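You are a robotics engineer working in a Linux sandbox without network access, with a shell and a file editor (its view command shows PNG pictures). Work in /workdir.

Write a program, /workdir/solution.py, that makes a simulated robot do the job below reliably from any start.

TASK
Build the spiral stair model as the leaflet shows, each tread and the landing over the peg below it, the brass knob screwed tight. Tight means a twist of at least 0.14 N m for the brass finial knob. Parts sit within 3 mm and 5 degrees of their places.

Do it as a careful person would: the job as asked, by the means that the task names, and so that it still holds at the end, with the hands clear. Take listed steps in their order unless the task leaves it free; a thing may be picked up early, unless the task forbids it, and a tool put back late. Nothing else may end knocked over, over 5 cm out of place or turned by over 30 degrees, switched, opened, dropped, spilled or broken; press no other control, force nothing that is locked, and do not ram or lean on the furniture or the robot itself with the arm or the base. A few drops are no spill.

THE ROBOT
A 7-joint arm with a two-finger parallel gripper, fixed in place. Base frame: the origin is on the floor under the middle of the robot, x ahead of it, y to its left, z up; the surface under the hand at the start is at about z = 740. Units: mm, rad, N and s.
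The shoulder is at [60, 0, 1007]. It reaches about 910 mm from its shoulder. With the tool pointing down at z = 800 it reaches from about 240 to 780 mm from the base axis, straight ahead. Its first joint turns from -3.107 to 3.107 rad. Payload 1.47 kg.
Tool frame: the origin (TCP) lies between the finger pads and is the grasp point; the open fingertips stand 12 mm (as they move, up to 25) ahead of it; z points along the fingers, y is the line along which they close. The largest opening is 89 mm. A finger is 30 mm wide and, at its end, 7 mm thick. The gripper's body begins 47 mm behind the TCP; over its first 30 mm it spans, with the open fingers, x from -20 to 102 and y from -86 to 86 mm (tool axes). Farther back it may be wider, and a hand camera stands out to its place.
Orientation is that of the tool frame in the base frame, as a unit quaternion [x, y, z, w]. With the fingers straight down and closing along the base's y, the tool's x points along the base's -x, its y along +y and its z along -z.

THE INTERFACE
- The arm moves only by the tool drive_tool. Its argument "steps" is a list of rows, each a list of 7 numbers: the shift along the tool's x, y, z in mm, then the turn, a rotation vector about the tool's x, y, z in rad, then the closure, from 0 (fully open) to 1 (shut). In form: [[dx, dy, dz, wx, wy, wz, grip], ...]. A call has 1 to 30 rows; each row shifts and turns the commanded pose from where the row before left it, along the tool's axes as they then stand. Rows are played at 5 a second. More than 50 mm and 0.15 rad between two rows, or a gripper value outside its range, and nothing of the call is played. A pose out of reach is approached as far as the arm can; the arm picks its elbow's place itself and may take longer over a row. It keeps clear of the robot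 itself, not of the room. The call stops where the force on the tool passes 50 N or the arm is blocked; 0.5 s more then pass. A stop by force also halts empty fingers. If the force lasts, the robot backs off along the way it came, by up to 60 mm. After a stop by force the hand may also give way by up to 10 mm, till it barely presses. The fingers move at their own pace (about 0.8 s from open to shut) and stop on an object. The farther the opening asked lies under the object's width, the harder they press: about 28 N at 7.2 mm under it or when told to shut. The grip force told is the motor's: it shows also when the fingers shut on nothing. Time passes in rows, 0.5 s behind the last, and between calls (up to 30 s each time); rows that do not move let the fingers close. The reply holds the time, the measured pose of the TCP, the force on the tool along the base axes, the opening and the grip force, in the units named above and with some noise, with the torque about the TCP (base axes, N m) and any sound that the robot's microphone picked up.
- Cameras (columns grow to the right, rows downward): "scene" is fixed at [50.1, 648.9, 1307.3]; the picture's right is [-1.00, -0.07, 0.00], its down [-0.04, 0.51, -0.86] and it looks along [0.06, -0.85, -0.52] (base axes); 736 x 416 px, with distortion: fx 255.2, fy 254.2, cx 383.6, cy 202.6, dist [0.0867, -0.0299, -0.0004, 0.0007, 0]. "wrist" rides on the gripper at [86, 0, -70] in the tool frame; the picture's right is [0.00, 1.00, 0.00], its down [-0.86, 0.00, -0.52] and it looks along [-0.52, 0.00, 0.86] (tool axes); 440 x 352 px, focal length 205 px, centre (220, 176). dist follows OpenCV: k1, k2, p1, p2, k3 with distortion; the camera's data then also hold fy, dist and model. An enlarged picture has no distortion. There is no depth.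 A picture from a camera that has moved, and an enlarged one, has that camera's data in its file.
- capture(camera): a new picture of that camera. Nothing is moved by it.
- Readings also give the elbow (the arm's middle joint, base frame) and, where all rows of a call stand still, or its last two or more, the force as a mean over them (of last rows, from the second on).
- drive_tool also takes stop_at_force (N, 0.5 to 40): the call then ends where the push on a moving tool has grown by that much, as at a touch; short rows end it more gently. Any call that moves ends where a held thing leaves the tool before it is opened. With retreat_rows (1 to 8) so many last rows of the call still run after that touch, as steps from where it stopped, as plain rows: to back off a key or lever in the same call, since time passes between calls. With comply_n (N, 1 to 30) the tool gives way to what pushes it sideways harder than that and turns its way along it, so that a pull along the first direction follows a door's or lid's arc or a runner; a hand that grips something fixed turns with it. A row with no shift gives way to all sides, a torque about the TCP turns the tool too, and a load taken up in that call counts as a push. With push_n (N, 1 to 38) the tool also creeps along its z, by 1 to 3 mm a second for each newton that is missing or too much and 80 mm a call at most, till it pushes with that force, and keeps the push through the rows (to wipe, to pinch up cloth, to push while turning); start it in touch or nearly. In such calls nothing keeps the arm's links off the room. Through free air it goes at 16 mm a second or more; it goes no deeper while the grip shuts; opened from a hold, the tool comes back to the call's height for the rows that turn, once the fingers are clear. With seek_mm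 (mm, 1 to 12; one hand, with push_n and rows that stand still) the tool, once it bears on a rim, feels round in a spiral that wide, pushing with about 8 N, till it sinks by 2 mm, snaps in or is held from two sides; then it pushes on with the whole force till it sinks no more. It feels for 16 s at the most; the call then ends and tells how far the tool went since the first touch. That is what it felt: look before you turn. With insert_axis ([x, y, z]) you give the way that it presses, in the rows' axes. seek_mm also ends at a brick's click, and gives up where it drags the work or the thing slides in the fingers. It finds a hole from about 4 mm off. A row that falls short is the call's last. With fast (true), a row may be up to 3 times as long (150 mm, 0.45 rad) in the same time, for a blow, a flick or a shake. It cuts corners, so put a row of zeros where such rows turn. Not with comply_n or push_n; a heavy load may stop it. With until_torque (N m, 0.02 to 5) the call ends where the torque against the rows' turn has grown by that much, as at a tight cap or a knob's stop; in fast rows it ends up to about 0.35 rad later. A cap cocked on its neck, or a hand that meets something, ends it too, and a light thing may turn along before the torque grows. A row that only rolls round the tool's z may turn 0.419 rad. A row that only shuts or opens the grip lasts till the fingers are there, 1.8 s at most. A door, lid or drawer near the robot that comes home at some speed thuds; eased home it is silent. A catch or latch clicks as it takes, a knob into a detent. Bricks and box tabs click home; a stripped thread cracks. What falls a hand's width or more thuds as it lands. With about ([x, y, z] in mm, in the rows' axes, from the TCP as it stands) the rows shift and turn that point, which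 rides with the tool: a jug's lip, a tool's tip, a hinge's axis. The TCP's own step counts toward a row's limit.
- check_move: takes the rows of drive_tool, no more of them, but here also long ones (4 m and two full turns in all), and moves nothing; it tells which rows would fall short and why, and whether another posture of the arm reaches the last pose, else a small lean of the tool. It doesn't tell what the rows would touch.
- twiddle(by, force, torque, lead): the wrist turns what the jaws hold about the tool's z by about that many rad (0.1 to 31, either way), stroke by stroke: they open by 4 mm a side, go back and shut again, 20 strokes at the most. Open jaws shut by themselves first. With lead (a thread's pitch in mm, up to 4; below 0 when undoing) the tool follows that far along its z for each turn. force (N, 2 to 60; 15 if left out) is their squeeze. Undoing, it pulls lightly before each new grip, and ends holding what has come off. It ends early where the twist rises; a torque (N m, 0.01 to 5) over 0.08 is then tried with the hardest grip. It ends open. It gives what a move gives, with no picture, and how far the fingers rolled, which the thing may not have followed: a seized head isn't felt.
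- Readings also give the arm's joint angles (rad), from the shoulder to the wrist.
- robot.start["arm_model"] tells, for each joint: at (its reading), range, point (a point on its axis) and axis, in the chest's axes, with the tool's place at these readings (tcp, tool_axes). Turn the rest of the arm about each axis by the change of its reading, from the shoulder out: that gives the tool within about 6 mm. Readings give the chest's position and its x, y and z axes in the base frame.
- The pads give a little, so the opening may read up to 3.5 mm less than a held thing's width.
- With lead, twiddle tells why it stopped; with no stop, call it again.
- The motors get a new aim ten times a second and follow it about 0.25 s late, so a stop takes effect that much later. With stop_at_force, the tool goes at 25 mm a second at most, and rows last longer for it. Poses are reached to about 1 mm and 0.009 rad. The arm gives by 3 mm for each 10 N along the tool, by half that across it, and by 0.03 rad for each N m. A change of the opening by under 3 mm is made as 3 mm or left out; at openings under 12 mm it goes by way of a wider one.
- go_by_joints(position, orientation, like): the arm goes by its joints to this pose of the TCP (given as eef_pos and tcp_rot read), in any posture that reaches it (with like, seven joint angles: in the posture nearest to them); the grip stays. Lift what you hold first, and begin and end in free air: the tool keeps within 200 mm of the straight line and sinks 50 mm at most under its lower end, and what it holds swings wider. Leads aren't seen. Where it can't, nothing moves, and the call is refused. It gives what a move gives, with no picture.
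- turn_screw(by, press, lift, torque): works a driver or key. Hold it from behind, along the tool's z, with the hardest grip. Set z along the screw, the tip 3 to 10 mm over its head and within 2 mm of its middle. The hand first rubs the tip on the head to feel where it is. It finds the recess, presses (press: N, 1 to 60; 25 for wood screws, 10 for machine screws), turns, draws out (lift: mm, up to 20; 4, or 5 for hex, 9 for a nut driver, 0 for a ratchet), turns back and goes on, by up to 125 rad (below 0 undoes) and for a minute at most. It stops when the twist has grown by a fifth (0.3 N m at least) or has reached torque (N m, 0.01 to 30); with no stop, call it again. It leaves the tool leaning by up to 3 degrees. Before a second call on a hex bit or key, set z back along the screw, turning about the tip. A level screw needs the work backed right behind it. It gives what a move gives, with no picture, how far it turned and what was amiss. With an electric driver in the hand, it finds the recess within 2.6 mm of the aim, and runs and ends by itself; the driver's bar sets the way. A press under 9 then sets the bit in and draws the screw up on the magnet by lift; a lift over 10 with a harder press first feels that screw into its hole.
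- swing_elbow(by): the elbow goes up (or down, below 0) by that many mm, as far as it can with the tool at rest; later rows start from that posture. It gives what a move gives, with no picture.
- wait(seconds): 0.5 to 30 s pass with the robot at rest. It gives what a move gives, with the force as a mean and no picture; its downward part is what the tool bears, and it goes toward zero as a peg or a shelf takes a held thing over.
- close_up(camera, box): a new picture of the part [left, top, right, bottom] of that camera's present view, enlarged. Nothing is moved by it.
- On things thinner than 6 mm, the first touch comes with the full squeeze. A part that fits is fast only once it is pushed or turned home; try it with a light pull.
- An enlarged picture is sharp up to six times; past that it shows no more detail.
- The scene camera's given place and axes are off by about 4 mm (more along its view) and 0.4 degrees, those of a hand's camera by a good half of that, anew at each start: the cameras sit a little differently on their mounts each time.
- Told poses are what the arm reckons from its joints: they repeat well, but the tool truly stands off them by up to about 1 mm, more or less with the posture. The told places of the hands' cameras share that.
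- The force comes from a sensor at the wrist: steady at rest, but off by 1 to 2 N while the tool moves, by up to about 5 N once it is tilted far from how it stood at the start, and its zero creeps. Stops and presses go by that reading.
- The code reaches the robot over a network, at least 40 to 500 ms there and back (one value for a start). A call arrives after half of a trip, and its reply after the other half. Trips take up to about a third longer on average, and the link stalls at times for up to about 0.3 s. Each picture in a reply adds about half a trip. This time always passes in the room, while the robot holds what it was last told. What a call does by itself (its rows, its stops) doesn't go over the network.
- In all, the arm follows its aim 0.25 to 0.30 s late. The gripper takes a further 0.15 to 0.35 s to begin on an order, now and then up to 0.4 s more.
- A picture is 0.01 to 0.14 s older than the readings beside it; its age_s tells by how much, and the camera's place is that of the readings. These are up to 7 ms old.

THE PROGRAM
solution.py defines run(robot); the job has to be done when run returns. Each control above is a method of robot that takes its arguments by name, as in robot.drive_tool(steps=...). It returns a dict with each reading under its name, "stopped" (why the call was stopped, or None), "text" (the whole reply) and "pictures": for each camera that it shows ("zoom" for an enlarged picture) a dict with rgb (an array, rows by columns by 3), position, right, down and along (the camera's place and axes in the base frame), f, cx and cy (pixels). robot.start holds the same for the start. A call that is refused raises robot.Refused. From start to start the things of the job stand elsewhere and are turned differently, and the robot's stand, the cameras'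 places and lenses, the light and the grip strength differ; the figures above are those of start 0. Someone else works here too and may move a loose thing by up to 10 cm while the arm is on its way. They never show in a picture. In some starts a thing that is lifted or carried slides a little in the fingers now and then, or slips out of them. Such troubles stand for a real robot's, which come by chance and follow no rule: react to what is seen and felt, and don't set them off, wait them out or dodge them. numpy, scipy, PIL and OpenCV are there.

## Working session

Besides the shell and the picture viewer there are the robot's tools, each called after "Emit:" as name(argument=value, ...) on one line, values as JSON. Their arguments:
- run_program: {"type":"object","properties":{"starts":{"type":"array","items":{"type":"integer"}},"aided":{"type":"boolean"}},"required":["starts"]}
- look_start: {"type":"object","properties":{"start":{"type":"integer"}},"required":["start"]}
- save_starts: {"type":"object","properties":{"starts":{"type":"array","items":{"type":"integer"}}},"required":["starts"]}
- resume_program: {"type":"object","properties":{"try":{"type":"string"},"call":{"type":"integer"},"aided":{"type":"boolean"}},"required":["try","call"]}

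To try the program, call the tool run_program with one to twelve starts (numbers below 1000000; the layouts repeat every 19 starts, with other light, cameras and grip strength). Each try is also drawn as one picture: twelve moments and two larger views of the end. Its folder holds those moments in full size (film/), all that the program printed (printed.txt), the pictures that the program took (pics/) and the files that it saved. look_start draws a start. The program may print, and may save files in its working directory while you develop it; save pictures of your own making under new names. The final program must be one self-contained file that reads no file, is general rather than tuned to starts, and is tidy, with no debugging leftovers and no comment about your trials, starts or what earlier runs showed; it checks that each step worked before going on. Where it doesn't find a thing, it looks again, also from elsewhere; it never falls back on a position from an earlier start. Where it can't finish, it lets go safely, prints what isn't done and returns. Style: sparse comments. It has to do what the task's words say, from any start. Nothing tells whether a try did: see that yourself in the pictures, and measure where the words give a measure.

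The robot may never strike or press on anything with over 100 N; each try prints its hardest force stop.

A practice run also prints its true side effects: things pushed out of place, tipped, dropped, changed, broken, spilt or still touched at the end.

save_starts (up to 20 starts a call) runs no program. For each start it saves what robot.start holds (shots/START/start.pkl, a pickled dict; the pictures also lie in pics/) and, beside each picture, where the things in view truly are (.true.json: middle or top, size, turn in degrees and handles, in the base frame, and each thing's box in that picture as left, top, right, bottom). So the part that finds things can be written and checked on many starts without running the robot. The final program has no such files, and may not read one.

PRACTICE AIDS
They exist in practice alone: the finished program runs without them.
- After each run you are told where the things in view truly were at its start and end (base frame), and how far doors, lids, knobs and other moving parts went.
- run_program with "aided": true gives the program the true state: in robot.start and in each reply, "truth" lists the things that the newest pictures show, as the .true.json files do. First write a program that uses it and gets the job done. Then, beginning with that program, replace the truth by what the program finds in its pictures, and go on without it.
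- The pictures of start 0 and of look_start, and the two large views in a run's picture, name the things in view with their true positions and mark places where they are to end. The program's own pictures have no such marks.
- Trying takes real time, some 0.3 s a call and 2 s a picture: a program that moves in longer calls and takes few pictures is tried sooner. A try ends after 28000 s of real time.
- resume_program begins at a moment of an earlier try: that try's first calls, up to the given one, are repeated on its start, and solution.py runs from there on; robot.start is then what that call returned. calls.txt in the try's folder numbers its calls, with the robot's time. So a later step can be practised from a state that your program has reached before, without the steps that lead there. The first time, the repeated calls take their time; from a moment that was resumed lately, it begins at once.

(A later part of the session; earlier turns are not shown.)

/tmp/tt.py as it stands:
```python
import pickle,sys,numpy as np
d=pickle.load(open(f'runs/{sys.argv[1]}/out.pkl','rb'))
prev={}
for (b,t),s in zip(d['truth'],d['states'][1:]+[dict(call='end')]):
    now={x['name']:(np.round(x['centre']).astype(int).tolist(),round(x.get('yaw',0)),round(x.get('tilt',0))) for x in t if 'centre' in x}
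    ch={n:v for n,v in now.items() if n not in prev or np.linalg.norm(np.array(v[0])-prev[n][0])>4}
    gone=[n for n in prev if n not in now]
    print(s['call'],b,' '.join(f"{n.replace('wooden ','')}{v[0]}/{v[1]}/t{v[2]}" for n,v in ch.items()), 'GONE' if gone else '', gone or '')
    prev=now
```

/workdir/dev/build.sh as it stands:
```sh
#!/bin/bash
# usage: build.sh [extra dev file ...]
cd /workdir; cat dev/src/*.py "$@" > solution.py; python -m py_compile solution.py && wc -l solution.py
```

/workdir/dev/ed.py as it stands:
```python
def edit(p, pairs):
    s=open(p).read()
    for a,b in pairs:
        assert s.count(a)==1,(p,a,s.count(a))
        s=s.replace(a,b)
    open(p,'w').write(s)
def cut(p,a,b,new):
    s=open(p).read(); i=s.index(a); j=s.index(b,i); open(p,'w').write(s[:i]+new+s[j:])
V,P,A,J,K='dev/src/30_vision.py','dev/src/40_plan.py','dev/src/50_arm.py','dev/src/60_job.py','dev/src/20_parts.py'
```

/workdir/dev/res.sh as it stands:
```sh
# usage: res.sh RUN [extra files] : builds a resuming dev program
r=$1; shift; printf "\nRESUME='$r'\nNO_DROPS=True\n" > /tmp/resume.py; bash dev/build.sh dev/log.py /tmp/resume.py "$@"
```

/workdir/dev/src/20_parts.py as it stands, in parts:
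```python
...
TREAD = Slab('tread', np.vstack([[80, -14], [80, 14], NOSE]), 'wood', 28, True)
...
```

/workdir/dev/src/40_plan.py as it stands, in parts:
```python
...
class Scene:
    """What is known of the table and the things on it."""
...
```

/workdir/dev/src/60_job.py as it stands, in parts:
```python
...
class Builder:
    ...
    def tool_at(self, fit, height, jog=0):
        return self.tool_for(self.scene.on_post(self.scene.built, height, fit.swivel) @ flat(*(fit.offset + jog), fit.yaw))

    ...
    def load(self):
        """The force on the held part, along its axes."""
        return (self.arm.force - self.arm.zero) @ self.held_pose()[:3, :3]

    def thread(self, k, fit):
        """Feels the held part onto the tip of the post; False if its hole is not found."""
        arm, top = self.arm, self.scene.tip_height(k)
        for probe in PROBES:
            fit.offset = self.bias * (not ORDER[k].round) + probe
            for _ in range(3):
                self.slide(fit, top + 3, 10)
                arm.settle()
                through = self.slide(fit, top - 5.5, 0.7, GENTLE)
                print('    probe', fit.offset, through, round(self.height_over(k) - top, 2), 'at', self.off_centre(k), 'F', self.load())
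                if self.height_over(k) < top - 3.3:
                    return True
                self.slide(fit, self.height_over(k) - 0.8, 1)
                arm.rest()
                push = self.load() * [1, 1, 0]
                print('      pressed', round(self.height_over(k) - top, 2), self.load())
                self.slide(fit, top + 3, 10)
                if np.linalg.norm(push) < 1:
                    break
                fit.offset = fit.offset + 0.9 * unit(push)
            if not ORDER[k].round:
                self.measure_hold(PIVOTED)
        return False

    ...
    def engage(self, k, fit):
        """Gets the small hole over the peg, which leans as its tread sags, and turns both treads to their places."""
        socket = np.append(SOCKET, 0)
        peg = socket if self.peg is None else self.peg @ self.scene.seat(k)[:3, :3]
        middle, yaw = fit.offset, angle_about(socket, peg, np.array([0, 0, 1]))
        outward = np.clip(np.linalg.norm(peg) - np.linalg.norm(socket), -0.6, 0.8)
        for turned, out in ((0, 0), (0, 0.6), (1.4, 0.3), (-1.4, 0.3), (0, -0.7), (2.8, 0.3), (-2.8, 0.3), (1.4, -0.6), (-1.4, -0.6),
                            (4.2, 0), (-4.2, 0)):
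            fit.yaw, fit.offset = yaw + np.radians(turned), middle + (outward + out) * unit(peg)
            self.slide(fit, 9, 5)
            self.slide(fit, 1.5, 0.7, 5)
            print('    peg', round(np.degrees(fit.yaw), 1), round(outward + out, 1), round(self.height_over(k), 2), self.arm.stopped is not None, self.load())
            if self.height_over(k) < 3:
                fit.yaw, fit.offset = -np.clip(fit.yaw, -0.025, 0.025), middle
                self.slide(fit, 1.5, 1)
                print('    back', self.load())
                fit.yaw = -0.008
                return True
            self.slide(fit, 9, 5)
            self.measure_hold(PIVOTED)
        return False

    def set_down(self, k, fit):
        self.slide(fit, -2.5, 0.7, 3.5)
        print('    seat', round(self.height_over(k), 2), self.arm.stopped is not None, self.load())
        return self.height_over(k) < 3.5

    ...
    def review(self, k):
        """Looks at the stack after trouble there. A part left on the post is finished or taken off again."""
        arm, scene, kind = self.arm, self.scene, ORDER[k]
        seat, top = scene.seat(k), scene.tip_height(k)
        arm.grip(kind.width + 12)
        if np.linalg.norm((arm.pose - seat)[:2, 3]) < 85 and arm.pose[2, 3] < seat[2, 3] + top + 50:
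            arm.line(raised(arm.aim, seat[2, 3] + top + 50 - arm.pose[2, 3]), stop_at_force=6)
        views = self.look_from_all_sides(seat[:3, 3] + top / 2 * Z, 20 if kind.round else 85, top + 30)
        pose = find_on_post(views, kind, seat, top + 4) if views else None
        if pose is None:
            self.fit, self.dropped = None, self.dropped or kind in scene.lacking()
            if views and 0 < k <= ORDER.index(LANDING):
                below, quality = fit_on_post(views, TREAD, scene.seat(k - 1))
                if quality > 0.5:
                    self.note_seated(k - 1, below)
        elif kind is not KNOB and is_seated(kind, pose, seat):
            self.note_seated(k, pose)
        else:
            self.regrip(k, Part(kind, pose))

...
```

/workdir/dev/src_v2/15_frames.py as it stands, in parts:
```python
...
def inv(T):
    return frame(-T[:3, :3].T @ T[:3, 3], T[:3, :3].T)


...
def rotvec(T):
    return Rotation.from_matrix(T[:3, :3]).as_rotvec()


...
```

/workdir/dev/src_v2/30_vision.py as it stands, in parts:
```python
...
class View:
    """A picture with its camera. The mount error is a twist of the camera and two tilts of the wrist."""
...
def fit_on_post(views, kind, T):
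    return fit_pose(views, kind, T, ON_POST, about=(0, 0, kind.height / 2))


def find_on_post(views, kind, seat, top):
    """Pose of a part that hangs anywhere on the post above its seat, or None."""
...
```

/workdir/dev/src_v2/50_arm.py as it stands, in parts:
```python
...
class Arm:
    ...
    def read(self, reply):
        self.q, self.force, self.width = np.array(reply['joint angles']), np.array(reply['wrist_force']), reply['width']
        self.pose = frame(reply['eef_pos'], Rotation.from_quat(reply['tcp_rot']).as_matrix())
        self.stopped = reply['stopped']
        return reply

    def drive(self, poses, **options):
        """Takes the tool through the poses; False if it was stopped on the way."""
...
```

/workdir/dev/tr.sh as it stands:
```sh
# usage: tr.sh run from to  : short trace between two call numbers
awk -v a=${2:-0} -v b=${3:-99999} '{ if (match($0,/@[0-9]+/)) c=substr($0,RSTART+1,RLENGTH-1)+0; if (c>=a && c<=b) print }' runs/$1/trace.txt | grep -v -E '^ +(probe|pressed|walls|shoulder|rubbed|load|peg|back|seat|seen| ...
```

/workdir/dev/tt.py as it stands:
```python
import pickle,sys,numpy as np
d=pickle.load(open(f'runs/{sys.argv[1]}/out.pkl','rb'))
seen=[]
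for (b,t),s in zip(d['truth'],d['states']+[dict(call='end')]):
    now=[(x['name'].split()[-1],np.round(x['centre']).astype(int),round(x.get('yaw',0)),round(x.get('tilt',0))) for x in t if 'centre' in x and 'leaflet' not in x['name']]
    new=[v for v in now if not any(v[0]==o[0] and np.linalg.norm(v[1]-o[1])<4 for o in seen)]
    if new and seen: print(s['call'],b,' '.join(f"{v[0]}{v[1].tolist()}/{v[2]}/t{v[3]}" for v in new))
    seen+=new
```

```bash
cd /workdir; bash dev/tr.sh 047_start56 300 1190 | head -150
```

```text
> pick tread[458. 213.]/-114 (T[68.9  0.  29.2],44,) @303
> fit_on 4 @309
  # SOUND @313 thud
  # SOUND @314 thud
DROP tread [ 585.   76. 1022.] post [605.  51. 754.]
> survey 1 @317
< survey [4]
> survey 2 @325
< survey [4]
> examine tread [340. 209. 747.] @333
  found n4 (array([339.1, 209.7, 750.4]), 0) true [([339.0, 209.0, 751.0], 0)]
> examine tread [592.  94. 824.] @344
  found n4 None true [([596.0, 82.0, 809.0], 2), ([632.0, 69.0, 765.0], 0), ([610.0, 83.0, 795.0], 2), ([622.0, 78.0, 780.0], 2)]
> examine tread [642.  77. 779.] @355
  found n4 None true [([596.0, 82.0, 809.0], 2), ([632.0, 69.0, 765.0], 0), ([610.0, 83.0, 795.0], 2), ([622.0, 78.0, 780.0], 2)]
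> survey 3 @370
< survey [4]
> examine tread [592.  94. 824.] @378
  found n4 None true [([596.0, 82.0, 809.0], 2), ([632.0, 69.0, 765.0], 0), ([610.0, 83.0, 795.0], 2), ([622.0, 78.0, 780.0], 2)]
> examine tread [642.  77. 779.] @389
  found n4 None true [([596.0, 82.0, 809.0], 2), ([632.0, 69.0, 765.0], 0), ([610.0, 83.0, 795.0], 2), ([622.0, 78.0, 780.0], 2)]
> pick tread[ 511. -156.]/-73 (T[68.9  0.  29.2],44,) @404
> fit_on 4 @410
  hold change [-2.02  0.36 -0.83] rot [ 0.13  0.47 -0.41] w=28.1
> pick tread[ 606. -217.]/97 (T[68.9  0.  29.2],44,) @442
> fit_on 5 @450
  hold change [-2.22 -0.32 -1.21] rot [-0.19  0.05  0.15] w=28.1
> pick tread[340. 210.]/-92 (T[68.9  0.  29.2],44,) @484
  # drive_tool @490: stopped in row 4: the held thing left the tool;  F=[0.0, -0.2, 0.0] w=0.0 z=829.2 
> examine tread [336. 201. 747.] @492
  found n4 (array([336.6, 209.8, 750.4]), 0) true [([337.0, 209.0, 751.0], 0)]
> survey 1 @502
< survey [4]
> examine tread [ 266. -632.  752.] @510
  found n4 None true []
> survey 2 @525
< survey [4]
> examine tread [657.  19. 752.] @533
  found n4 None true [([632.0, 69.0, 765.0], 0), ([622.0, 78.0, 780.0], 2)]
> examine tread [565.  71. 854.] @544
  found n4 None true [([596.0, 82.0, 809.0], 3), ([632.0, 69.0, 765.0], 0), ([575.0, 65.0, 839.0], 3), ([610.0, 83.0, 795.0], 2), ([622.0, 78.0, 780.0
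> examine tread [657.  19. 752.] @556
  found n4 None true [([632.0, 69.0, 765.0], 0), ([622.0, 78.0, 780.0], 2)]
> survey 3 @567
< survey [4]
> examine tread [632. -25. 752.] @575
  found n4 None true []
> examine tread [632. -25. 752.] @586
  found n4 None true []
> examine tread [565.  71. 854.] @597
  found n4 None true [([596.0, 82.0, 809.0], 3), ([632.0, 69.0, 765.0], 0), ([575.0, 65.0, 839.0], 3), ([610.0, 83.0, 795.0], 2), ([622.0, 78.0, 780.0
> pick knob[652. 408.]/0 (T[-7.   0.  27.4],42,) @609
> park  @615
< park knob[602. 308.]/0
> survey 1 @623
< survey [4]
> examine tread [ 254. -607.  752.] @631
  found n4 None true []
> survey 2 @645
< survey [4]
> examine tread [565.  71. 854.] @653
  found n4 None true [([596.0, 82.0, 809.0], 3), ([632.0, 69.0, 765.0], 0), ([575.0, 65.0, 839.0], 3), ([610.0, 83.0, 795.0], 2), ([622.0, 78.0, 780.0
> examine tread [610.  95. 809.] @664
  found n4 None true [([596.0, 82.0, 809.0], 3), ([632.0, 69.0, 765.0], 0), ([575.0, 65.0, 839.0], 3), ([610.0, 83.0, 795.0], 2), ([622.0, 78.0, 780.0
> survey 3 @675
< survey [4]
> examine tread [633. -29. 752.] @683
  found n4 None true []
> examine tread [633. -29. 752.] @693
  found n4 None true []
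> examine tread [565.  71. 854.] @704
  found n4 None true [([596.0, 82.0, 809.0], 3), ([632.0, 69.0, 765.0], 0), ([575.0, 65.0, 839.0], 3), ([610.0, 83.0, 795.0], 2), ([622.0, 78.0, 780.0
> pick tread[338. 210.]/-93 (T[68.9  0.  29.2],44,) @716
> fit_on 6 @722
  hold change [-9.12  0.37 -0.96] rot [ 0.19 -0.08 -0.35] w=28.1
  # SOUND @725 thud, thud
DROP tread [ 482.   79. 1007.] post [605.  51. 754.]
> survey 2 @729
< survey [4]
> survey 3 @737
< survey [4]
> examine tread [610.  95. 809.] @745
  found n4 None true [([596.0, 82.0, 809.0], 3), ([632.0, 69.0, 765.0], 0), ([575.0, 65.0, 839.0], 3), ([610.0, 83.0, 795.0], 2), ([622.0, 78.0, 780.0
> examine tread [634. -28. 752.] @756
  found n4 None true []
> examine tread [565.  71. 854.] @768
  found n4 None true [([596.0, 82.0, 809.0], 3), ([632.0, 69.0, 765.0], 0), ([575.0, 65.0, 839.0], 3), ([610.0, 83.0, 795.0], 2), ([622.0, 78.0, 780.0
> survey 4 @780
< survey [4]
> examine tread [ 241. -334.  752.] @788
  found n4 None true []
> examine tread [ 241. -334.  752.] @797
  found n4 None true []
> examine tread [ 265. -631.  752.] @806
  found n4 None true []
> pick tread[408. 373.]/-65 (T[68.9  0.  29.2],44,) @820
> fit_on 6 @829
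> pick tread[ 362. -146.]/149 (T[68.9  0.  29.2],44,) @867
> fit_on 7 @873
  # SOUND @876 thud
DROP tread [463. -45. 994.] post [605.  51. 754.]
> survey 1 @880
< survey [4]
> examine tread [ 443. -334.  752.] @888
  found n4 (array([ 434.3, -326.8,  747.8]), 162) true [([434.0, -328.0, 748.0], 161)]
> examine tread [ 443. -334.  752.] @900
  found n4 None true [([434.0, -328.0, 748.0], 161)]
> survey 2 @909
< survey [4]
> examine tread [642.  77. 779.] @917
  found n4 None true [([596.0, 82.0, 809.0], 3), ([632.0, 69.0, 765.0], 0), ([575.0, 65.0, 839.0], 3), ([610.0, 83.0, 794.0], 2), ([622.0, 78.0, 780.0
> examine tread [642.  77. 779.] @930
  found n4 None true [([596.0, 82.0, 809.0], 3), ([632.0, 69.0, 765.0], 0), ([575.0, 65.0, 839.0], 3), ([610.0, 83.0, 794.0], 2), ([622.0, 78.0, 780.0
> examine tread [592.  94. 824.] @944
  found n4 None true [([596.0, 82.0, 809.0], 3), ([632.0, 69.0, 765.0], 0), ([572.0, 51.0, 854.0], 3), ([575.0, 65.0, 839.0], 3), ([610.0, 83.0, 794.0
> survey 3 @958
< survey [4]
> examine tread [642.  77. 779.] @966
  found n4 None true [([596.0, 82.0, 809.0], 3), ([632.0, 69.0, 765.0], 0), ([575.0, 65.0, 839.0], 3), ([610.0, 83.0, 794.0], 2), ([622.0, 78.0, 780.0
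> examine tread [560.  53. 869.] @978
  found n4 None true [([596.0, 82.0, 809.0], 3), ([572.0, 51.0, 854.0], 3), ([575.0, 65.0, 839.0], 3), ([610.0, 83.0, 794.0], 2), ([622.0, 78.0, 780.0
> examine tread [592.  94. 824.] @989
  found n4 None true [([596.0, 82.0, 809.0], 3), ([632.0, 69.0, 765.0], 0), ([572.0, 51.0, 854.0], 3), ([575.0, 65.0, 839.0], 3), ([610.0, 83.0, 794.0
> pick tread[ 435. -326.]/-35/t162 (T[ 28.    0.  -18.9],44,) @1001
> park  @1009
< park tread[ 338. -340.]/145/t90?
> examine tread [ 338. -340.  787.] @1018
  found n4 None true [([335.0, -338.0, 787.0], 90)]
> examine tread [ 414. -386.  752.] @1029
  found n4 None true []
> examine tread [ 377. -356.  752.] @1038
  found n4 (array([ 335.1, -337.2,  786.6]), 90) true [([335.0, -338.0, 787.0], 90)]
> survey 1 @1047
< survey [4]
> examine tread [ 243. -332.  752.] @1055
  found n4 None true []
> examine tread [ 266. -629.  752.] @1065
  found n4 None true []
> survey 2 @1079
< survey [4]
> examine tread [642.  77. 779.] @1087
  found n4 None true [([596.0, 82.0, 809.0], 3), ([632.0, 69.0, 765.0], 0), ([575.0, 65.0, 839.0], 3), ([610.0, 83.0, 794.0], 2), ([622.0, 78.0, 780.0
> examine tread [560.  53. 869.] @1100
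  found n4 None true [([596.0, 82.0, 809.0], 3), ([572.0, 51.0, 854.0], 3), ([575.0, 65.0, 839.0], 3), ([610.0, 83.0, 794.0], 2), ([622.0, 78.0, 780.0
> examine tread [592.  94. 824.] @1111
  found n4 None true [([596.0, 82.0, 809.0], 3), ([632.0, 69.0, 765.0], 0), ([572.0, 51.0, 854.0], 3), ([575.0, 65.0, 839.0], 3), ([610.0, 83.0, 794.0
> survey 3 @1123
< survey [4]
> examine tread [642.  77. 779.] @1131
  found n4 None true [([596.0, 82.0, 809.0], 3), ([632.0, 69.0, 765.0], 0), ([575.0, 65.0, 839.0], 3), ([610.0, 83.0, 794.0], 2), ([622.0, 78.0, 780.0
```

```bash
cd /workdir; grep DROP runs/047_start55/trace.txt; python dev/tt.py 047_start55 | cut -c1-260 | head -40; cat runs/047_start55/printed.txt | tail -3;  bash dev/tr.sh 047_start55 690 1000 | head -70
```

```text
DROP tread [ 622.  178. 1019.] post [605. 150. 754.]
DROP tread [ 637.  -40. 1052.] post [605. 150. 754.]
DROP tread [ 601.  191. 1019.] post [605. 150. 754.]
DROP tread [ 533.  230. 1024.] post [605. 150. 754.]
DROP tread [ 586.  135. 1060.] post [605. 150. 754.]
42 0 knob[579, -28, 750]/96/t0
55 0 tread[554, -148, 751]/-6/t0
67 0 tread[386, 356, 751]/-9/t0
81 0 tread[578, -269, 751]/42/t0
95 0 tread[513, 503, 751]/159/t0
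108 0 tread[555, 397, 751]/14/t0
122 1 tread[632, 169, 765]/35/t0
160 1 tread[751, 70, 748]/-177/t161
174 1 tread[694, -29, 748]/93/t161
198 1 tread[362, -151, 787]/142/t90
222 1 tread[314, -244, 751]/-87/t0
246 1 tread[500, 305, 751]/20/t0
256 1 tread[447, 48, 751]/91/t0
265 2 tread[622, 179, 780]/59/t4
303 2 tread[463, 200, 751]/179/t0
316 3 tread[609, 183, 794]/83/t3
356 3 tread[480, 160, 754]/-97/t90
367 3 tread[462, -4, 787]/-138/t90
393 3 tread[410, -101, 751]/-51/t0
417 4 tread[595, 182, 809]/106/t3
458 5 tread[584, 175, 824]/130/t2
498 6 tread[575, 165, 839]/154/t3
533 7 tread[572, 151, 854]/177/t3
572 8 tread[574, 138, 869]/-159/t3
613 8 tread[581, 278, 754]/54/t90
627 8 tread[504, 359, 754]/54/t90
652 8 tread[407, 311, 787]/12/t90
677 8 tread[459, 404, 751]/143/t0
703 8 tread[487, 297, 751]/69/t0
713 9 tread[581, 126, 885]/-135/t3
752 9 tread[572, 147, 854]/-175/t4 tread[423, 68, 751]/-174/t0 tread[585, 123, 884]/-126/t3 tread[576, 134, 869]/-150/t4
767 9 tread[591, 120, 908]/-116/t0 tread[574, 160, 839]/161/t3
838 9 tread[482, -5, 751]/-116/t0
941 9 tread[699, -29, 751]/-116/t0
1045 9 tread[674, -29, 751]/-116/t0
1149 9 tread[459, 259, 751]/-116/t0
built 9 DROP; k0@121 the tread slipped out of the fingers; DROP; k1@173 the tread slipped out of the fingers; k1@255 the tread slipped out of the fingers; k1@261 the tread is no longer where it was; k1@264 the tread is no longer where it was; DROP; k2@315 the tread slipped out of the fingers; k3@366 the tread slipped out of the fingers; DROP; k8@626 the tread slipped out of the fingers; k8@712 the tread slipped out of the fingers; DROP; k9@766 the tread slipped out of the fingers; k9@837 the tread did not go down onto its seat; k9@940 the tread did not go down onto its seat; k9@1044 the tread did not 
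10 yaw 0.2 0.2 2.2 3.2 5.2 5.2 8.2 10.2 11.2 -9.8 maxpos 7.6
> park  @694
< park tread[458. 404.]/143
> pick tread[458. 404.]/143 (T[68.9  0.  29.2],44,) @703
> fit_on 8 @710
  # go_by_joints @712: the held thing left the tool;  F=[3.0, -3.6, 1.7] w=0.0 z=912.8 
  # SOUND @712 thud
> pick tread[ 578. -269.]/42 (T[68.9  0.  29.2],44,) @714
> fit_on 8 @722
> pick tread[487. 297.]/69 (T[68.9  0.  29.2],44,) @752
> fit_on 9 @760
  # SOUND @764 thud
DROP tread [ 586.  135. 1060.] post [605. 150. 754.]
> pick tread[423.  68.]/-175 (T[68.9  0.  29.2],44,) @768
> fit_on 9 @774
Setback: the tread did not go down onto its seat.
> withdraw 9  @838
> park  @839
< park tread[482.  -4.]/-116
> review 9 @847
  on post n4 None
> examine tread [482.  -4. 748.] @859
  found n4 (array([482.5,  -4.6, 751.3]), 0) true [([482.0, -5.0, 751.0], 0)]
> pick tread[ 460. -264.]/79 (T[68.9  0.  29.2],44,) @869
> fit_on 9 @875
Setback: the tread did not go down onto its seat.
> withdraw 9  @941
> park  @942
< park tread[698. -28.]/-116
> review 9 @950
  on post n4 None
> examine tread [698. -28. 748.] @962
  found n4 (array([698.8, -28.5, 751.2]), 0) true [([699.0, -29.0, 751.0], 0)]
> pick tread[699. -28.]/-116 (T[68.9  0.  29.2],44,) @971
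> fit_on 9 @977
  hold change [-8.31 -0.17  0.68] rot [ 0.19  0.06 -0.09] w=28.0
Setback: the tread did not go down onto its seat.
```

```bash
cd /workdir; sed -n 296,320p dev/src/30_vision.py; cat dev/drift.py dev/at.py dev/inj2.py; cat /tmp/one.py
```

```text
    def merit(fit):
        pose, quality = fit
        seen = sum(view.sees(apply(pose, edges[:, :3])).sum() for view in views for edges, _ in kind.edges(view, pose))
        return seen * (quality - 0.4) * (apply(pose, kind.points)[:, 2].min() > TABLE - 4.5)

    fits = [fit_pose(views, kind, T, TUMBLED, (6, 4, 2.5, 1.5)) for T in silhouette_poses(views, kind, place, obstacles)]
    fits = [fit_pose(views, kind, T, TUMBLED, (2, 1.5, 1)) for T, _ in sorted(fits, key=merit)[-5:]]
    best = max(fits, key=merit, default=None)
    return best[0] if best and best[1] > 0.5 and merit(best) > 25 else None


def find_held(view, held, prior):
    """Pose in the hand of a held part, which may have slid or tipped between the pads."""
    pads, kind = frame((0, 0, 18)), held.kind
    about = apply(inv(held.pose), pads[:3, 3])
    slips = SLIPS if prior is HELD else SLIPS[:1]
    if kind is KNOB:  # its outline tells little of its tilt, and its facets may stand any way
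        prior, slips = prior * [1, 1, 1, 0.1, 0.03, 15], [(*slip[:5], yaw) for slip in slips for yaw in (0, 0.26)]
    best, best_quality = None, -1
    for slip in slips:
        pose, quality = fit_pose([view], kind, view.tool @ pads @ twist(slip) @ inv(pads) @ held.pose, prior, (3, 2, 1, 0.6), about)
        if quality > best_quality + 0.08:
            best, best_quality = pose, quality
        if best_quality > (0.72 if kind.round else 0.85):
            break
exec(open('/workdir/dev/lib.py').read())
import sys
A=[]
for r in sys.argv[1:]:
    d=pickle.load(open(f'{r}/out.pkl','rb')); S=Scene(np.zeros(3)); S.base=d['base']
    M=np.full((16,13),np.nan)
    for built,t in d['truth']:
        for k,kind in enumerate(ORDER[:min(built,13)]):
            c=apply(S.seat(k),kind.middle+[0,0,3.5*(kind is TREAD)])
            near=[x for x in t if kind.name in x['name'] and abs(x['centre'][2]-c[2])<7 and np.linalg.norm(x['centre'][:2]-c[:2])<15]
            if near: M[built,k]=np.degrees(wrap(np.radians(near[0]['yaw'])-yaw_of(S.seat(k))-SET_BACK[k]))
    A.append(M)
    print(r, np.degrees(yaw_of(S.base)).round(2), S.base[:3,3])
import warnings; warnings.simplefilter('ignore')
np.set_printoptions(precision=1, nanstr='')
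print(np.nanmean(A,0)[1:]); print(np.nanstd(A,0)[-1])
import pickle,sys
r,c=sys.argv[1],int(sys.argv[2])
d=pickle.load(open(f'/workdir/runs/{r}/out.pkl','rb')); s=max((s for s in d['states'] if s['call']<=c),key=lambda s:s['call'])
L=[l.split() for l in open(f'/workdir/runs/{r}/calls.txt')]
print(s['call'],s['time'],[l for l in L if l[0].isdigit() and abs(float(l[1])-s['time'])<0.06])


# dev only: lets go of parts over or on the post
_in2 = dict(ks=None, left=0)
_th = Builder.fit_on
def _fit_on(self, k):
    if _in2['ks'] is None:
        _in2['rng'] = rng = np.random.default_rng(int(abs(self.scene.base[1, 3]) * 1000))
        _in2['ks'] = set(rng.choice(12, 3, replace=False)) | {rng.integers(12, 15)}
    _in2['left'] = 0
    if k in _in2['ks'] and not globals().get('NO_DROPS'):
        _in2['left'] = _in2['rng'].choice([1, 2, 2, 3, 4, 8, 13] if k < 14 else [1, 2, 3]); _in2['ks'].discard(k)
    try:
        return _th(self, k)
    finally:
        _in2['left'] = 0
Builder.fit_on = _fit_on
_sl = Builder.slide
def _slide(self, *a):
    _in2['left'] -= 1
    if _in2['left'] == 0 and self.arm.held:
        arm = self.arm; h = self.height_over(self.scene.built) - self.scene.tip_height(self.scene.built)
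        arm.grip(arm.held.width + 12); arm.rest(); arm.grip(0)
        print('DROP', arm.held.kind.name, 'over tip', round(h, 1), 'w', arm.width)
        _notes.append(f'DROP{h:.0f}')
    return _sl(self, *a)
Builder.slide = _slide

def _build(self):
    for i in range(N_STEPS):
        try: self.step(1)
        except Trouble as e: print('Setback', e)
Builder.build = _build
N_STEPS = 5
```

```bash
cd /workdir; cat dev/lib.py; cat > /tmp/t1.py <<'E'
exec(open('/workdir/dev/lib.py').read())
d=pickle.load(open('runs/047_start55/out.pkl','rb'))
S=Scene(np.zeros(3)); S.base=d['base']
for p in d['posts']:
    views=[View(pic,d['mount'],d['tint']) for pic in p['pics']]
    seat=S.seat(8)
    a,q=fit_on_post(views,TREAD,seat); b=find_on_post(views,TREAD,seat,1)
    print(p['call'],np.degrees(rotvec(inv(seat)@a)).round(1),round(q,2), None if b is None else ((inv(seat)@b)[:3,3].round(1),np.degrees(rotvec(inv(seat)@b)).round(1)))
E
python /tmp/t1.py; grep -n -E '^ +(peg|back|seat|seen)' runs/047_start55/trace.txt | sed -n '36,75p' | cut -c1-120
```

```text
import sys,pickle,json,time,glob;sys.path.insert(0,'/workdir/dev')
for f in sorted(glob.glob('/workdir/dev/src/*.py')): exec(compile(open(f).read(),f,'exec'))
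np.set_printoptions(precision=2, suppress=True, linewidth=170)
KINDS=dict(tread=TREAD,landing=LANDING,sleeve=SLEEVE,knob=KNOB)
def true_part(t):
    k=[v for n,v in KINDS.items() if n in t['name']][0]
    return Part(k, flat(*t['centre'][:2],740,np.radians(t['yaw']))@frame(-k.middle*[1,1,0]))
def true_parts(i):
    out=[]
    for c in ('scene','wrist'):
        for t in json.load(open(f'/workdir/shots/{i}/pics/000_{c}.true.json'))['things']:
            if not any(n in t['name'] for n in KINDS): continue
            p=true_part(t)
            if all(np.linalg.norm(p.middle-o.middle)>5 for o in out): out.append(p)
    return out
def saved(i):
    return pickle.load(open(sorted(glob.glob(f'/workdir/runs/01[123]_start{i}/out.pkl'))[-1],'rb'))
def handless(v,w): return v.without(apply(v.tool, box_corners(b + [0, 0, 0, 1, 1, 1, 0])) for b in (*finger_boxes(w), HAND_BOXES[0] - [0, 0, 3, 0, 0, 2, 0]))
def saved_views(o):
    out=[]
    for pic,w in o['pics']:
        v=View(pic,np.append(o['mount'],[0,0])[:8],o['tint'])
        v=handless(v,w)
        out.append(v)
    return out
def saved_scene(i):
    o=saved(i); S=Scene(np.array(o['camera'])); S.base=o['base']; S.set_open_table(o['margin']>0); S.loose=true_parts(i); return S
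def regrid(m):
    if m.shape==(415,870): return m>0
    o=np.zeros((415,870),bool); o[25:,70:830]=m>0; o[:35]=False; return o
def scene_at(r,call):
    d=pickle.load(open(f'/workdir/runs/{r}/out.pkl','rb')); s=min(d['states'],key=lambda s:abs(s['call']-call))
    S=Scene(np.array(d['start']['scene']['position'])); vars(S).update(s['scene']); S.set_open_table(regrid(d['margin']))
    S.loose=[Part(KINDS[n],*T) for n,*T in s['loose']]; return S,s,d
858 [2.  1.6 1.2] 0.28 (array([-0. , -0.5,  0.7]), array([-0.1,  3.7, 12.5]))
961 [2.6 0.5 1.1] 0.27 (array([-0.2, -0.2,  0.3]), array([-0.3,  3.8, 13.8]))
1065 [2.8 0.6 1.2] 0.27 (array([-0.3, -0.3,  0.4]), array([-0.2,  3.8, 14.2]))
1168 [2.3 0.7 1.2] 0.28 (array([-0.1, -0.2,  0.6]), array([-0.1,  3.7, 13.5]))
1272 [3.4 0.5 1.2] 0.26 (array([-0.2, -0.3,  0.5]), array([-0.2,  3.9, 14.2]))
1376 [2.7 0.9 1.4] 0.26 (array([-0.3, -0.3,  0.5]), array([-0.1,  3.8, 14.3]))
1480 [0.9 1.3 0.7] 0.25 (array([-0. , -0.2,  0.4]), array([-0.1,  3.8, 14.2]))
1586 [3.  0.5 1.3] 0.28 (array([-0. , -0.2,  0.3]), array([ 0. ,  3.7, 13.8]))
1688 [2.  1.1 1.4] 0.26 (array([-0.2, -0.4,  0.5]), array([-0.3,  3.8, 14.4]))
1790 [2.1 1.3 1.2] 0.26 (array([-0.2, -0.3,  0.6]), array([-0.1,  3.8, 14.3]))
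253:    seat 1.1 True [0.14 0.15 1.4 ]
254:    seen [-0.43 -0.05  1.39] [-0.16  2.94 -0.21] 0.95
270:    peg -0.8 0.7 5.85 True [ 0.13 -0.06  1.3 ]
271:    peg -0.8 1.3 5.72 True [-0.13  0.05  1.3 ]
272:    peg 0.6 1.0 5.83 True [0.05 0.12 1.5 ]
273:    peg -2.2 1.0 5.56 True [0.18 0.07 1.3 ]
274:    peg -0.8 -0.0 5.75 True [0.18 0.07 1.4 ]
275:    peg 2.0 1.0 5.64 True [0.09 0.03 1.2 ]
276:    peg -3.6 1.0 5.6 True [-0.21  0.23  1.1 ]
277:    peg 0.6 0.1 5.47 True [0.09 0.04 1.  ]
278:    peg -2.2 0.1 5.68 True [0.19 0.3  1.1 ]
279:    peg 3.4 0.7 5.21 True [ 0.16 -0.17  1.5 ]
280:    peg -5.0 0.7 5.67 True [-0.04  0.31  1.  ]
301:    peg -0.8 0.7 5.78 True [ 0.27 -0.42  1.6 ]
302:    peg -0.8 1.3 5.66 True [-0.36 -0.46  1.6 ]
303:    peg 0.6 1.0 5.55 True [-0.28 -0.42  1.4 ]
304:    peg -2.2 1.0 5.57 True [-0.02 -0.22  1.3 ]
305:    peg -0.8 -0.0 5.68 True [ 0.29 -0.2   1.2 ]
306:    peg 2.0 1.0 5.63 True [-0.13 -0.25  1.2 ]
307:    peg -3.6 1.0 5.73 True [-0.07 -0.35  1.3 ]
308:    peg 0.6 0.1 5.77 True [ 0.07 -0.5   1.1 ]
309:    peg -2.2 0.1 5.77 True [ 0.24 -0.32  0.9 ]
310:    peg 3.4 0.7 5.61 True [ 0.46 -0.48  1.1 ]
311:    peg -5.0 0.7 5.19 True [ 0.22 -0.45  1.4 ]
334:    peg -0.8 0.7 5.42 True [-0.34 -0.24  1.1 ]
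335:    peg -0.8 1.3 5.31 True [-1.4  -0.02  0.89]
336:    peg 0.6 1.0 5.4 True [-1.36 -0.93  1.4 ]
337:    peg -2.2 1.0 5.56 True [-0.73 -0.09  1.2 ]
338:    peg -0.8 -0.0 5.4 True [ 0.3  -0.74  1.4 ]
339:    peg 2.0 1.0 5.33 True [-0.1  -0.03  0.8 ]
340:    peg -3.6 1.0 5.62 True [ 0.08 -0.18  0.9 ]
341:    peg 0.6 0.1 5.39 True [-0.13 -0.79  1.3 ]
342:    peg -2.2 0.1 5.53 True [ 0.05 -0.63  1.3 ]
343:    peg 3.4 0.7 5.25 True [-0.26 -0.82  1.2 ]
344:    peg -5.0 0.7 5.54 True [-0.14 -0.18  0.9 ]
366:    peg -0.8 0.7 5.56 True [0.18 0.07 1.3 ]
367:    peg -0.8 1.3 5.53 True [-0.53 -0.32  1.8 ]
368:    peg 0.6 1.0 5.24 True [-0.02 -0.23  1.6 ]
369:    peg -2.2 1.0 5.51 True [-0.42  0.47  1.4 ]
370:    peg -0.8 -0.0 5.65 True [-0.06 -0.13  1.  ]
```

```bash
cd /workdir; cp -r dev/src dev/src_v3; python - <<'E'
import sys; sys.path.insert(0,'dev')
from ed import *
edit(J,[("""                below, quality = fit_on_post(views, TREAD, scene.seat(k - 1))
                if quality > 0.5:
""","""                below = find_on_post(views, TREAD, scene.seat(k - 1), 1)
                if below is not None:
"""),
("""                fit.yaw, fit.offset = -np.clip(fit.yaw, -0.025, 0.025), middle
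""","""                fit.offset = middle
                if abs(fit.yaw) > 0.08:
                    self.untwist(fit)
                fit.yaw = -np.clip(fit.yaw, -0.025, 0.025)
"""),
("""    def set_down(self, k, fit):
""","""    def untwist(self, fit):
        \"\"\"Turns a stack that was knocked round back by its top, to and fro so as to share out the play of its pegs.\"\"\"
        poses = []
        for fit.yaw in fit.yaw * np.interp(range(1, 12), (0, 7, 10, 11), (1, -0.4, 0.2, 0)):
            poses.append(self.tool_at(fit, 1.5))
        self.arm.drive(poses, stop_at_force=8)

    def set_down(self, k, fit):
""")])
E
python dev/at.py 047_start55 847; sed -i 's/N_STEPS = 5/N_STEPS = 4/' /tmp/one.py; bash dev/res.sh 047_start55 /tmp/one.py
```

```text
847 1472.1 [['846', '1472.1', 's', 'drive_tool']]
2099 solution.py
```

Emit:
resume_program(try="047_start55", call=846, aided=true)

```text
start 55: the program ran to its end; ended at 1686 s after 126 calls; force stops 0; side effects: none; picture: runs/048_start55/film.png
truly, at the start (base frame, mm): stair tread middle [819.0, 51.0, 751.0], turned -6.0 degrees; stair tread middle [689.0, 197.0, 751.0], turned -59.0 degrees; stair tread middle [464.0, 437.0, 751.0], turned -39.0 degrees; stair tread middle [636.0, -51.0, 751.0], turned 60.0 degrees; stair tread middle [599.0, 553.0, 751.0], turned 159.0 degrees; stair tread middle [773.0, -71.0, 751.0], turned 42.0 degrees; stair tread middle [502.0, 237.0, 751.0], turned -12.0 degrees; stair tread middle [480.0, -26.0, 751.0], turned 87.0 degrees; stair tread middle [492.0, 325.0, 751.0], turned -75.0 degrees; stair tread middle [460.0, -263.0, 751.0], turned 79.0 degrees; stair tread middle [663.0, 392.0, 751.0], turned -8.0 degrees; stair tread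 middle [656.0, -169.0, 751.0], turned 77.0 degrees; stair landing middle [421.0, 141.0, 747.0], turned 179.0 degrees; newel sleeve middle [718.0, 97.0, 754.0], turned 79.0 degrees; brass finial knob middle [809.0, 135.0, 750.0], turned 96.0 degrees
truly, at the end (base frame, mm): stair tread middle [583.0, 174.0, 824.0], turned 131.0 degrees; stair tread middle [632.0, 169.0, 765.0], turned 35.0 degrees; stair tread middle [572.0, 151.0, 854.0], turned 179.0 degrees; stair tread middle [620.0, 120.0, 930.0], turned -62.0 degrees; stair tread middle [594.0, 119.0, 899.0], turned -109.0 degrees; stair tread middle [582.0, 126.0, 884.0], turned -134.0 degrees; stair tread middle [622.0, 178.0, 780.0], turned 60.0 degrees; stair tread middle [575.0, 164.0, 839.0], turned 155.0 degrees; stair tread middle [608.0, 183.0, 795.0], turned 84.0 degrees; stair tread middle [607.0, 117.0, 914.0], turned -86.0 degrees; stair tread middle [595.0, 181.0, 809.0], turned 108.0 degrees; stair tread middle [574.0, 138.0, 869.0], turned -158.0 degrees; stair landing middle [420.0, 142.0, 747.0], turned 179.0 degrees; newel sleeve middle [719.0, 99.0, 754.0], turned 78.0 degrees; brass finial knob middle [579.0, -28.0, 750.0], turned 96.0 degrees
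built 12 
12 yaw -0.8 0.2 0.2 0.2 -0.8 -0.8 -0.8 -1.8 -1.8 -0.8 -1.8 -1.8 maxpos 2.2
```

```bash
cd /workdir; cp dev/src/60_job.py dev/60_job_prints.py; python - <<'E'
import re
p='dev/src/60_job.py'; s=open(p).read()
s=re.sub(r"\n +print\('  [^\n]*","",s)
s=s.replace("through = self.slide","self.slide")
open(p,'w').write(s)
E
grep -n "print" dev/src/*.py; cat dev/src/10_kin.py; sed -n 312,440p dev/src/60_job.py; python -m pyflakes --version; python -m flake8 --version; python -m pylint --version
```

```text
dev/src/60_job.py:588:                print(f'Setback: {trouble}.')
dev/src/60_job.py:609:    print(f'Not done, still to be fitted: {", ".join(missing)}.' if missing else 'The stair is built and its knob is tight.')
SHOULDER = np.array([60.0, 0.0, 1007.0])
UPPER, UPPER_OFF, FORE, FORE_OFF, WRIST_OFF, HAND = 293.0, 52.5, 342.5, 77.5, 76.0, 246.8
Q_MIN = np.array([-3.054, -2.024, -3.054, -0.052, -3.054, -1.658, -3.054])
Q_MAX = np.array([3.054, 2.059, 3.054, 3.159, 3.054, 3.106, 3.054])


def dot(a, b):
    return (a * b).sum(-1)


def unit(a):
    return a / np.maximum(np.linalg.norm(a, axis=-1, keepdims=True), 1e-9)


def spin(v, axis, angle):
    """Turns v about an axis that is square to it."""
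    return v * np.cos(angle)[..., None] + np.cross(axis, v) * np.sin(angle)[..., None]


def angle_about(a, b, axis):
    return np.arctan2(dot(np.cross(a, b), axis), dot(a, b))


def forward(q):
    """Frames (origin, axes) of the forearm, the wrist link and the tool."""
    q = np.moveaxis(np.asarray(q, float), -1, 0)
    up = np.array([0.0, 0.0, 1.0])
    a2 = spin(np.array([0.0, 1.0, 0.0]), up, q[0])
    a3 = spin(up, a2, q[1])
    a4 = spin(a2, a3, q[2])
    elbow = SHOULDER + UPPER * a3 + UPPER_OFF * np.cross(a4, a3)
    a5 = spin(a3, a4, q[3])
    wrist = elbow + FORE * a5 - FORE_OFF * np.cross(a4, a5)
    a6 = spin(a4, a5, q[4])
    z = spin(a5, a6, q[5])
    out = np.cross(z, a6)
    x = spin(out, z, q[6])
    return ((wrist, np.stack([np.cross(a6, a5), a6, a5], -1)),
            (wrist, np.stack([-out, a6, z], -1)),
            (wrist + WRIST_OFF * out + HAND * z, np.stack([x, np.cross(z, x), z], -1)))


def inverse(p, R, q7):
    """All postures for a tool pose, four for each angle of the last joint; NaN where there is none."""
    q7 = np.asarray(q7, float)[:, None, None]
    sign6, sign2 = np.array([1.0, -1.0])[:, None], np.array([1.0, -1.0])
    z = R[:, 2]
    out = spin(R[:, 0], z, -q7)
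    a6 = np.cross(out, z)
    wrist = p - HAND * z - WRIST_OFF * out
    d = np.linalg.norm(wrist - SHOULDER, axis=-1)
    line = unit(wrist - SHOULDER)
    l1, l2 = np.hypot(UPPER, UPPER_OFF), np.hypot(FORE, FORE_OFF)
    with np.errstate(invalid='ignore'):
        at_wrist = np.arccos((d * d + l2 * l2 - l1 * l1) / (2 * d * l2)) + np.arctan2(FORE_OFF, FORE)
        at_shoulder = np.arccos((d * d + l1 * l1 - l2 * l2) / (2 * d * l1)) + np.arctan2(UPPER_OFF, UPPER)
        a, b = dot(out, line), dot(z, line)
        q6 = np.arctan2(a, b) + sign6 * np.arccos(np.cos(at_wrist) / np.hypot(a, b))
    q6 = (q6 + np.pi) % (2 * np.pi) - np.pi
    a5 = spin(z, a6, -q6)
    a4 = unit(np.cross(line, a5))
    a3 = spin(line, a4, -at_shoulder)
    q1 = np.arctan2(sign2 * a3[..., 1], sign2 * a3[..., 0])
    q2 = sign2 * np.arccos(np.clip(a3[..., 2], -1, 1))
    q3 = angle_about(np.stack([-np.sin(q1), np.cos(q1), 0 * q1], -1), a4, a3)
    q = np.broadcast_arrays(q1, q2, q3, at_wrist + at_shoulder, angle_about(a4, a6, a5), q6, q7)
    return np.stack(q, -1).reshape(-1, 7)

    def off_centre(self, k):
        return -apply(inv(self.held_pose()), self.scene.seat(k)[:3, 3] + [0, 0, self.height_over(k)]) * [1, 1, 0]

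    def load(self):
        """The force on the held part, along its axes."""
        return (self.arm.force - self.arm.zero) @ self.held_pose()[:3, :3]

    def thread(self, k, fit):
        """Feels the held part onto the tip of the post; False if its hole is not found."""
        arm, top = self.arm, self.scene.tip_height(k)
        for probe in PROBES:
            fit.offset = self.bias * (not ORDER[k].round) + probe
            for _ in range(3):
                self.slide(fit, top + 3, 10)
                arm.settle()
                self.slide(fit, top - 5.5, 0.7, GENTLE)
                if self.height_over(k) < top - 3.3:
                    return True
                self.slide(fit, self.height_over(k) - 0.8, 1)
                arm.rest()
                push = self.load() * [1, 1, 0]
                self.slide(fit, top + 3, 10)
                if np.linalg.norm(push) < 1:
                    break
                fit.offset = fit.offset + 0.9 * unit(push)
            if not ORDER[k].round:
                self.measure_hold(PIVOTED)
        return False

    def centre(self, k, fit):
        """Feels for the walls of the hole round the post, and goes midway between them."""
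        arm, height = self.arm, self.scene.tip_height(k) - 5.5
        for axis in np.eye(3)[:2]:
            start, walls = fit.offset, []
            for side in (axis, -axis):
                for reach in np.arange(0.9, 4.6, 0.9):
                    fit.offset = start + reach * side
                    self.slide(fit, height, 10)
                    if self.load() @ side < -1.6:
                        break
                else:
                    return False
                walls.append(self.off_centre(k) @ axis)
            fit.offset = start + (np.mean(walls) - start @ axis) * axis
        self.slide(fit, height, 10)
        self.bias += (fit.offset - self.bias) / 2
        return True

    def pass_shoulder(self, k, fit):
        """Below its thread the post widens by a step; where the rim of the hole catches, it is rubbed round."""
        top = self.scene.tip_height(k)
        for radius in (0.7, 0.8, 0.9, 0.6, 1.0, 0.8, 1.1, 0.9):
            self.slide(fit, top - 15, 0.7, GENTLE)
            height, off = self.height_over(k), self.off_centre(k) - fit.offset
            if height < top - 13:
                return True
            if not ORDER[k].round:
                self.measure_hold(PIVOTED)
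            circle = apply(turn('z', np.arctan2(-off[1], -off[0])), at_height(ring(radius, 8), 0))
            self.arm.drive([self.tool_at(fit, self.height_over(k) - 0.8, jog) for jog in (*circle, circle[0], 0)])
        return False

    def lower(self, k, fit):
        """Takes the held part down the post to just over the peg, giving way to sideways loads."""
        arm = self.arm
        for _ in range(14):
            arrived = self.slide(fit, max(self.height_over(k) - 70, 10), 4, 6)
            arm.rest()
            load = self.load()
            sideways = np.linalg.norm(load[:2])
            if (load[2] > 1.5 or not arrived) and not ORDER[k].round:
                self.measure_hold(PIVOTED)
            if sideways > 1.3:
                fit.offset = fit.offset + unit(load * [1, 1, 0]) * min(0.3 + sideways / 7, 1)
            elif self.height_over(k) < 13:
                break
        return self.height_over(k) < 13

    def engage(self, k, fit):
        """Gets the small hole over the peg, which leans as its tread sags, and turns both treads to their places."""
        socket = np.append(SOCKET, 0)
        peg = socket if self.peg is None else self.peg @ self.scene.seat(k)[:3, :3]
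        middle, yaw = fit.offset, angle_about(socket, peg, np.array([0, 0, 1]))
        outward = np.clip(np.linalg.norm(peg) - np.linalg.norm(socket), -0.6, 0.8)
        for turned, out in ((0, 0), (0, 0.6), (1.4, 0.3), (-1.4, 0.3), (0, -0.7), (2.8, 0.3), (-2.8, 0.3), (1.4, -0.6), (-1.4, -0.6),
                            (4.2, 0), (-4.2, 0)):
            fit.yaw, fit.offset = yaw + np.radians(turned), middle + (outward + out) * unit(peg)
            self.slide(fit, 9, 5)
            self.slide(fit, 1.5, 0.7, 5)
            if self.height_over(k) < 3:
                fit.offset = middle
                if abs(fit.yaw) > 0.08:
                    self.untwist(fit)
                fit.yaw = -np.clip(fit.yaw, -0.025, 0.025)
                self.slide(fit, 1.5, 1)
                fit.yaw = -0.008
                return True
            self.slide(fit, 9, 5)
            self.measure_hold(PIVOTED)
        return False

    def untwist(self, fit):
        """Turns a stack that was knocked round back by its top, to and fro so as to share out the play of its pegs."""
        poses = []
        for fit.yaw in fit.yaw * np.interp(range(1, 12), (0, 7, 10, 11), (1, -0.4, 0.2, 0)):
            poses.append(self.tool_at(fit, 1.5))
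        self.arm.drive(poses, stop_at_force=8)

    def set_down(self, k, fit):
        self.slide(fit, -2.5, 0.7, 3.5)
        return self.height_over(k) < 3.5

    def seat_held(self, k, fit):
        """Takes the held part from anywhere on the post to its seat."""
        kind = ORDER[k]
        if not (self.lower(k, fit) and (kind.round or self.engage(k, fit)) and self.set_down(k, fit)):
            raise Trouble(f'the {kind.name} did not go down onto its seat')
        self.let_go(kind.width + 8, [self.tool_at(fit, h) for h in range(10, 61, 10)])

    def start_thread(self, k, fit):
        """Sets the knob on the tip of the post and turns it till it holds against a light pull."""
        top = self.scene.tip_height(k)
        for probe in KNOB_PROBES:
            self.slide(fit, top + 4, 10)
            fit.offset, fit.yaw = probe, 0
            self.slide(fit, top + 4, 10)
            self.arm.settle()
            if self.slide(fit, top - 6, 0.7, GENTLE):
python3.13: No module named pyflakes
python3.13: No module named flake8
python3.13: No module named pylint
```

```bash
cd /workdir; bash dev/build.sh; cat > dev/unused.py <<'E'
import ast,re,collections
src=open('/workdir/solution.py').read(); t=ast.parse(src)
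loads=collections.Counter()
for n in ast.walk(t):
    if isinstance(n,ast.Name) and isinstance(n.ctx,ast.Load): loads[n.id]+=1
    if isinstance(n,ast.Attribute) and isinstance(n.ctx,ast.Load): loads[n.attr]+=1
for n in ast.walk(t):
    if isinstance(n,(ast.FunctionDef,ast.ClassDef)) and not loads[n.name] and not n.name.startswith('__'): print('def',n.name)
    if isinstance(n,ast.Attribute) and isinstance(n.ctx,ast.Store) and not loads[n.attr]: print('attr',n.attr)
    if isinstance(n,ast.FunctionDef):
        l={x.id for x in ast.walk(n) if isinstance(x,ast.Name) and isinstance(x.ctx,ast.Load)}
        s={x.id for x in ast.walk(n) if isinstance(x,ast.Name) and isinstance(x.ctx,ast.Store)}|{a.arg for a in n.args.args}
        if s-l-{'_','self'}: print(n.name,s-l-{'_','self'})
for n in t.body:
    if isinstance(n,ast.Assign):
        for x in ast.walk(n.targets[0]):
            if isinstance(x,ast.Name) and not loads[x.id]: print('const',x.id)
print('long lines',[(i+1,len(l)) for i,l in enumerate(src.split('\n')) if len(l)>140])
print('blank runs',[src[:m.start()].count('\n') for m in re.finditer('\n\n\n\n',src)])
E
python dev/unused.py; sed -n 10,22p solution.py; sed -n 78,92p solution.py
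```

```text
1939 solution.py
def wrap
closings {'up'}
stances {'closing'}
def on_plane
centre {'arm'}
tighten {'k'}
const Q_MIN
const Q_MAX
long lines [(682, 142), (686, 156), (940, 142), (1204, 142), (1207, 145), (1229, 141), (1260, 143), (1442, 144)]
blank runs []
from scipy.spatial.transform import Rotation


class Trouble(Exception):
    """A step did not work out."""


SHOULDER = np.array([60.0, 0.0, 1007.0])
UPPER, UPPER_OFF, FORE, FORE_OFF, WRIST_OFF, HAND = 293.0, 52.5, 342.5, 77.5, 76.0, 246.8
Q_MIN = np.array([-3.054, -2.024, -3.054, -0.052, -3.054, -1.658, -3.054])
Q_MAX = np.array([3.054, 2.059, 3.054, 3.159, 3.054, 3.106, 3.054])


    a3 = spin(line, a4, -at_shoulder)
    q1 = np.arctan2(sign2 * a3[..., 1], sign2 * a3[..., 0])
    q2 = sign2 * np.arccos(np.clip(a3[..., 2], -1, 1))
    q3 = angle_about(np.stack([-np.sin(q1), np.cos(q1), 0 * q1], -1), a4, a3)
    q = np.broadcast_arrays(q1, q2, q3, at_wrist + at_shoulder, angle_about(a4, a6, a5), q6, q7)
    return np.stack(q, -1).reshape(-1, 7)


X, Y, Z = np.eye(3)


def frame(p=(0, 0, 0), R=np.eye(3)):
    T = np.eye(4)
    T[:3, :3], T[:3, 3] = R, p
    return T
```

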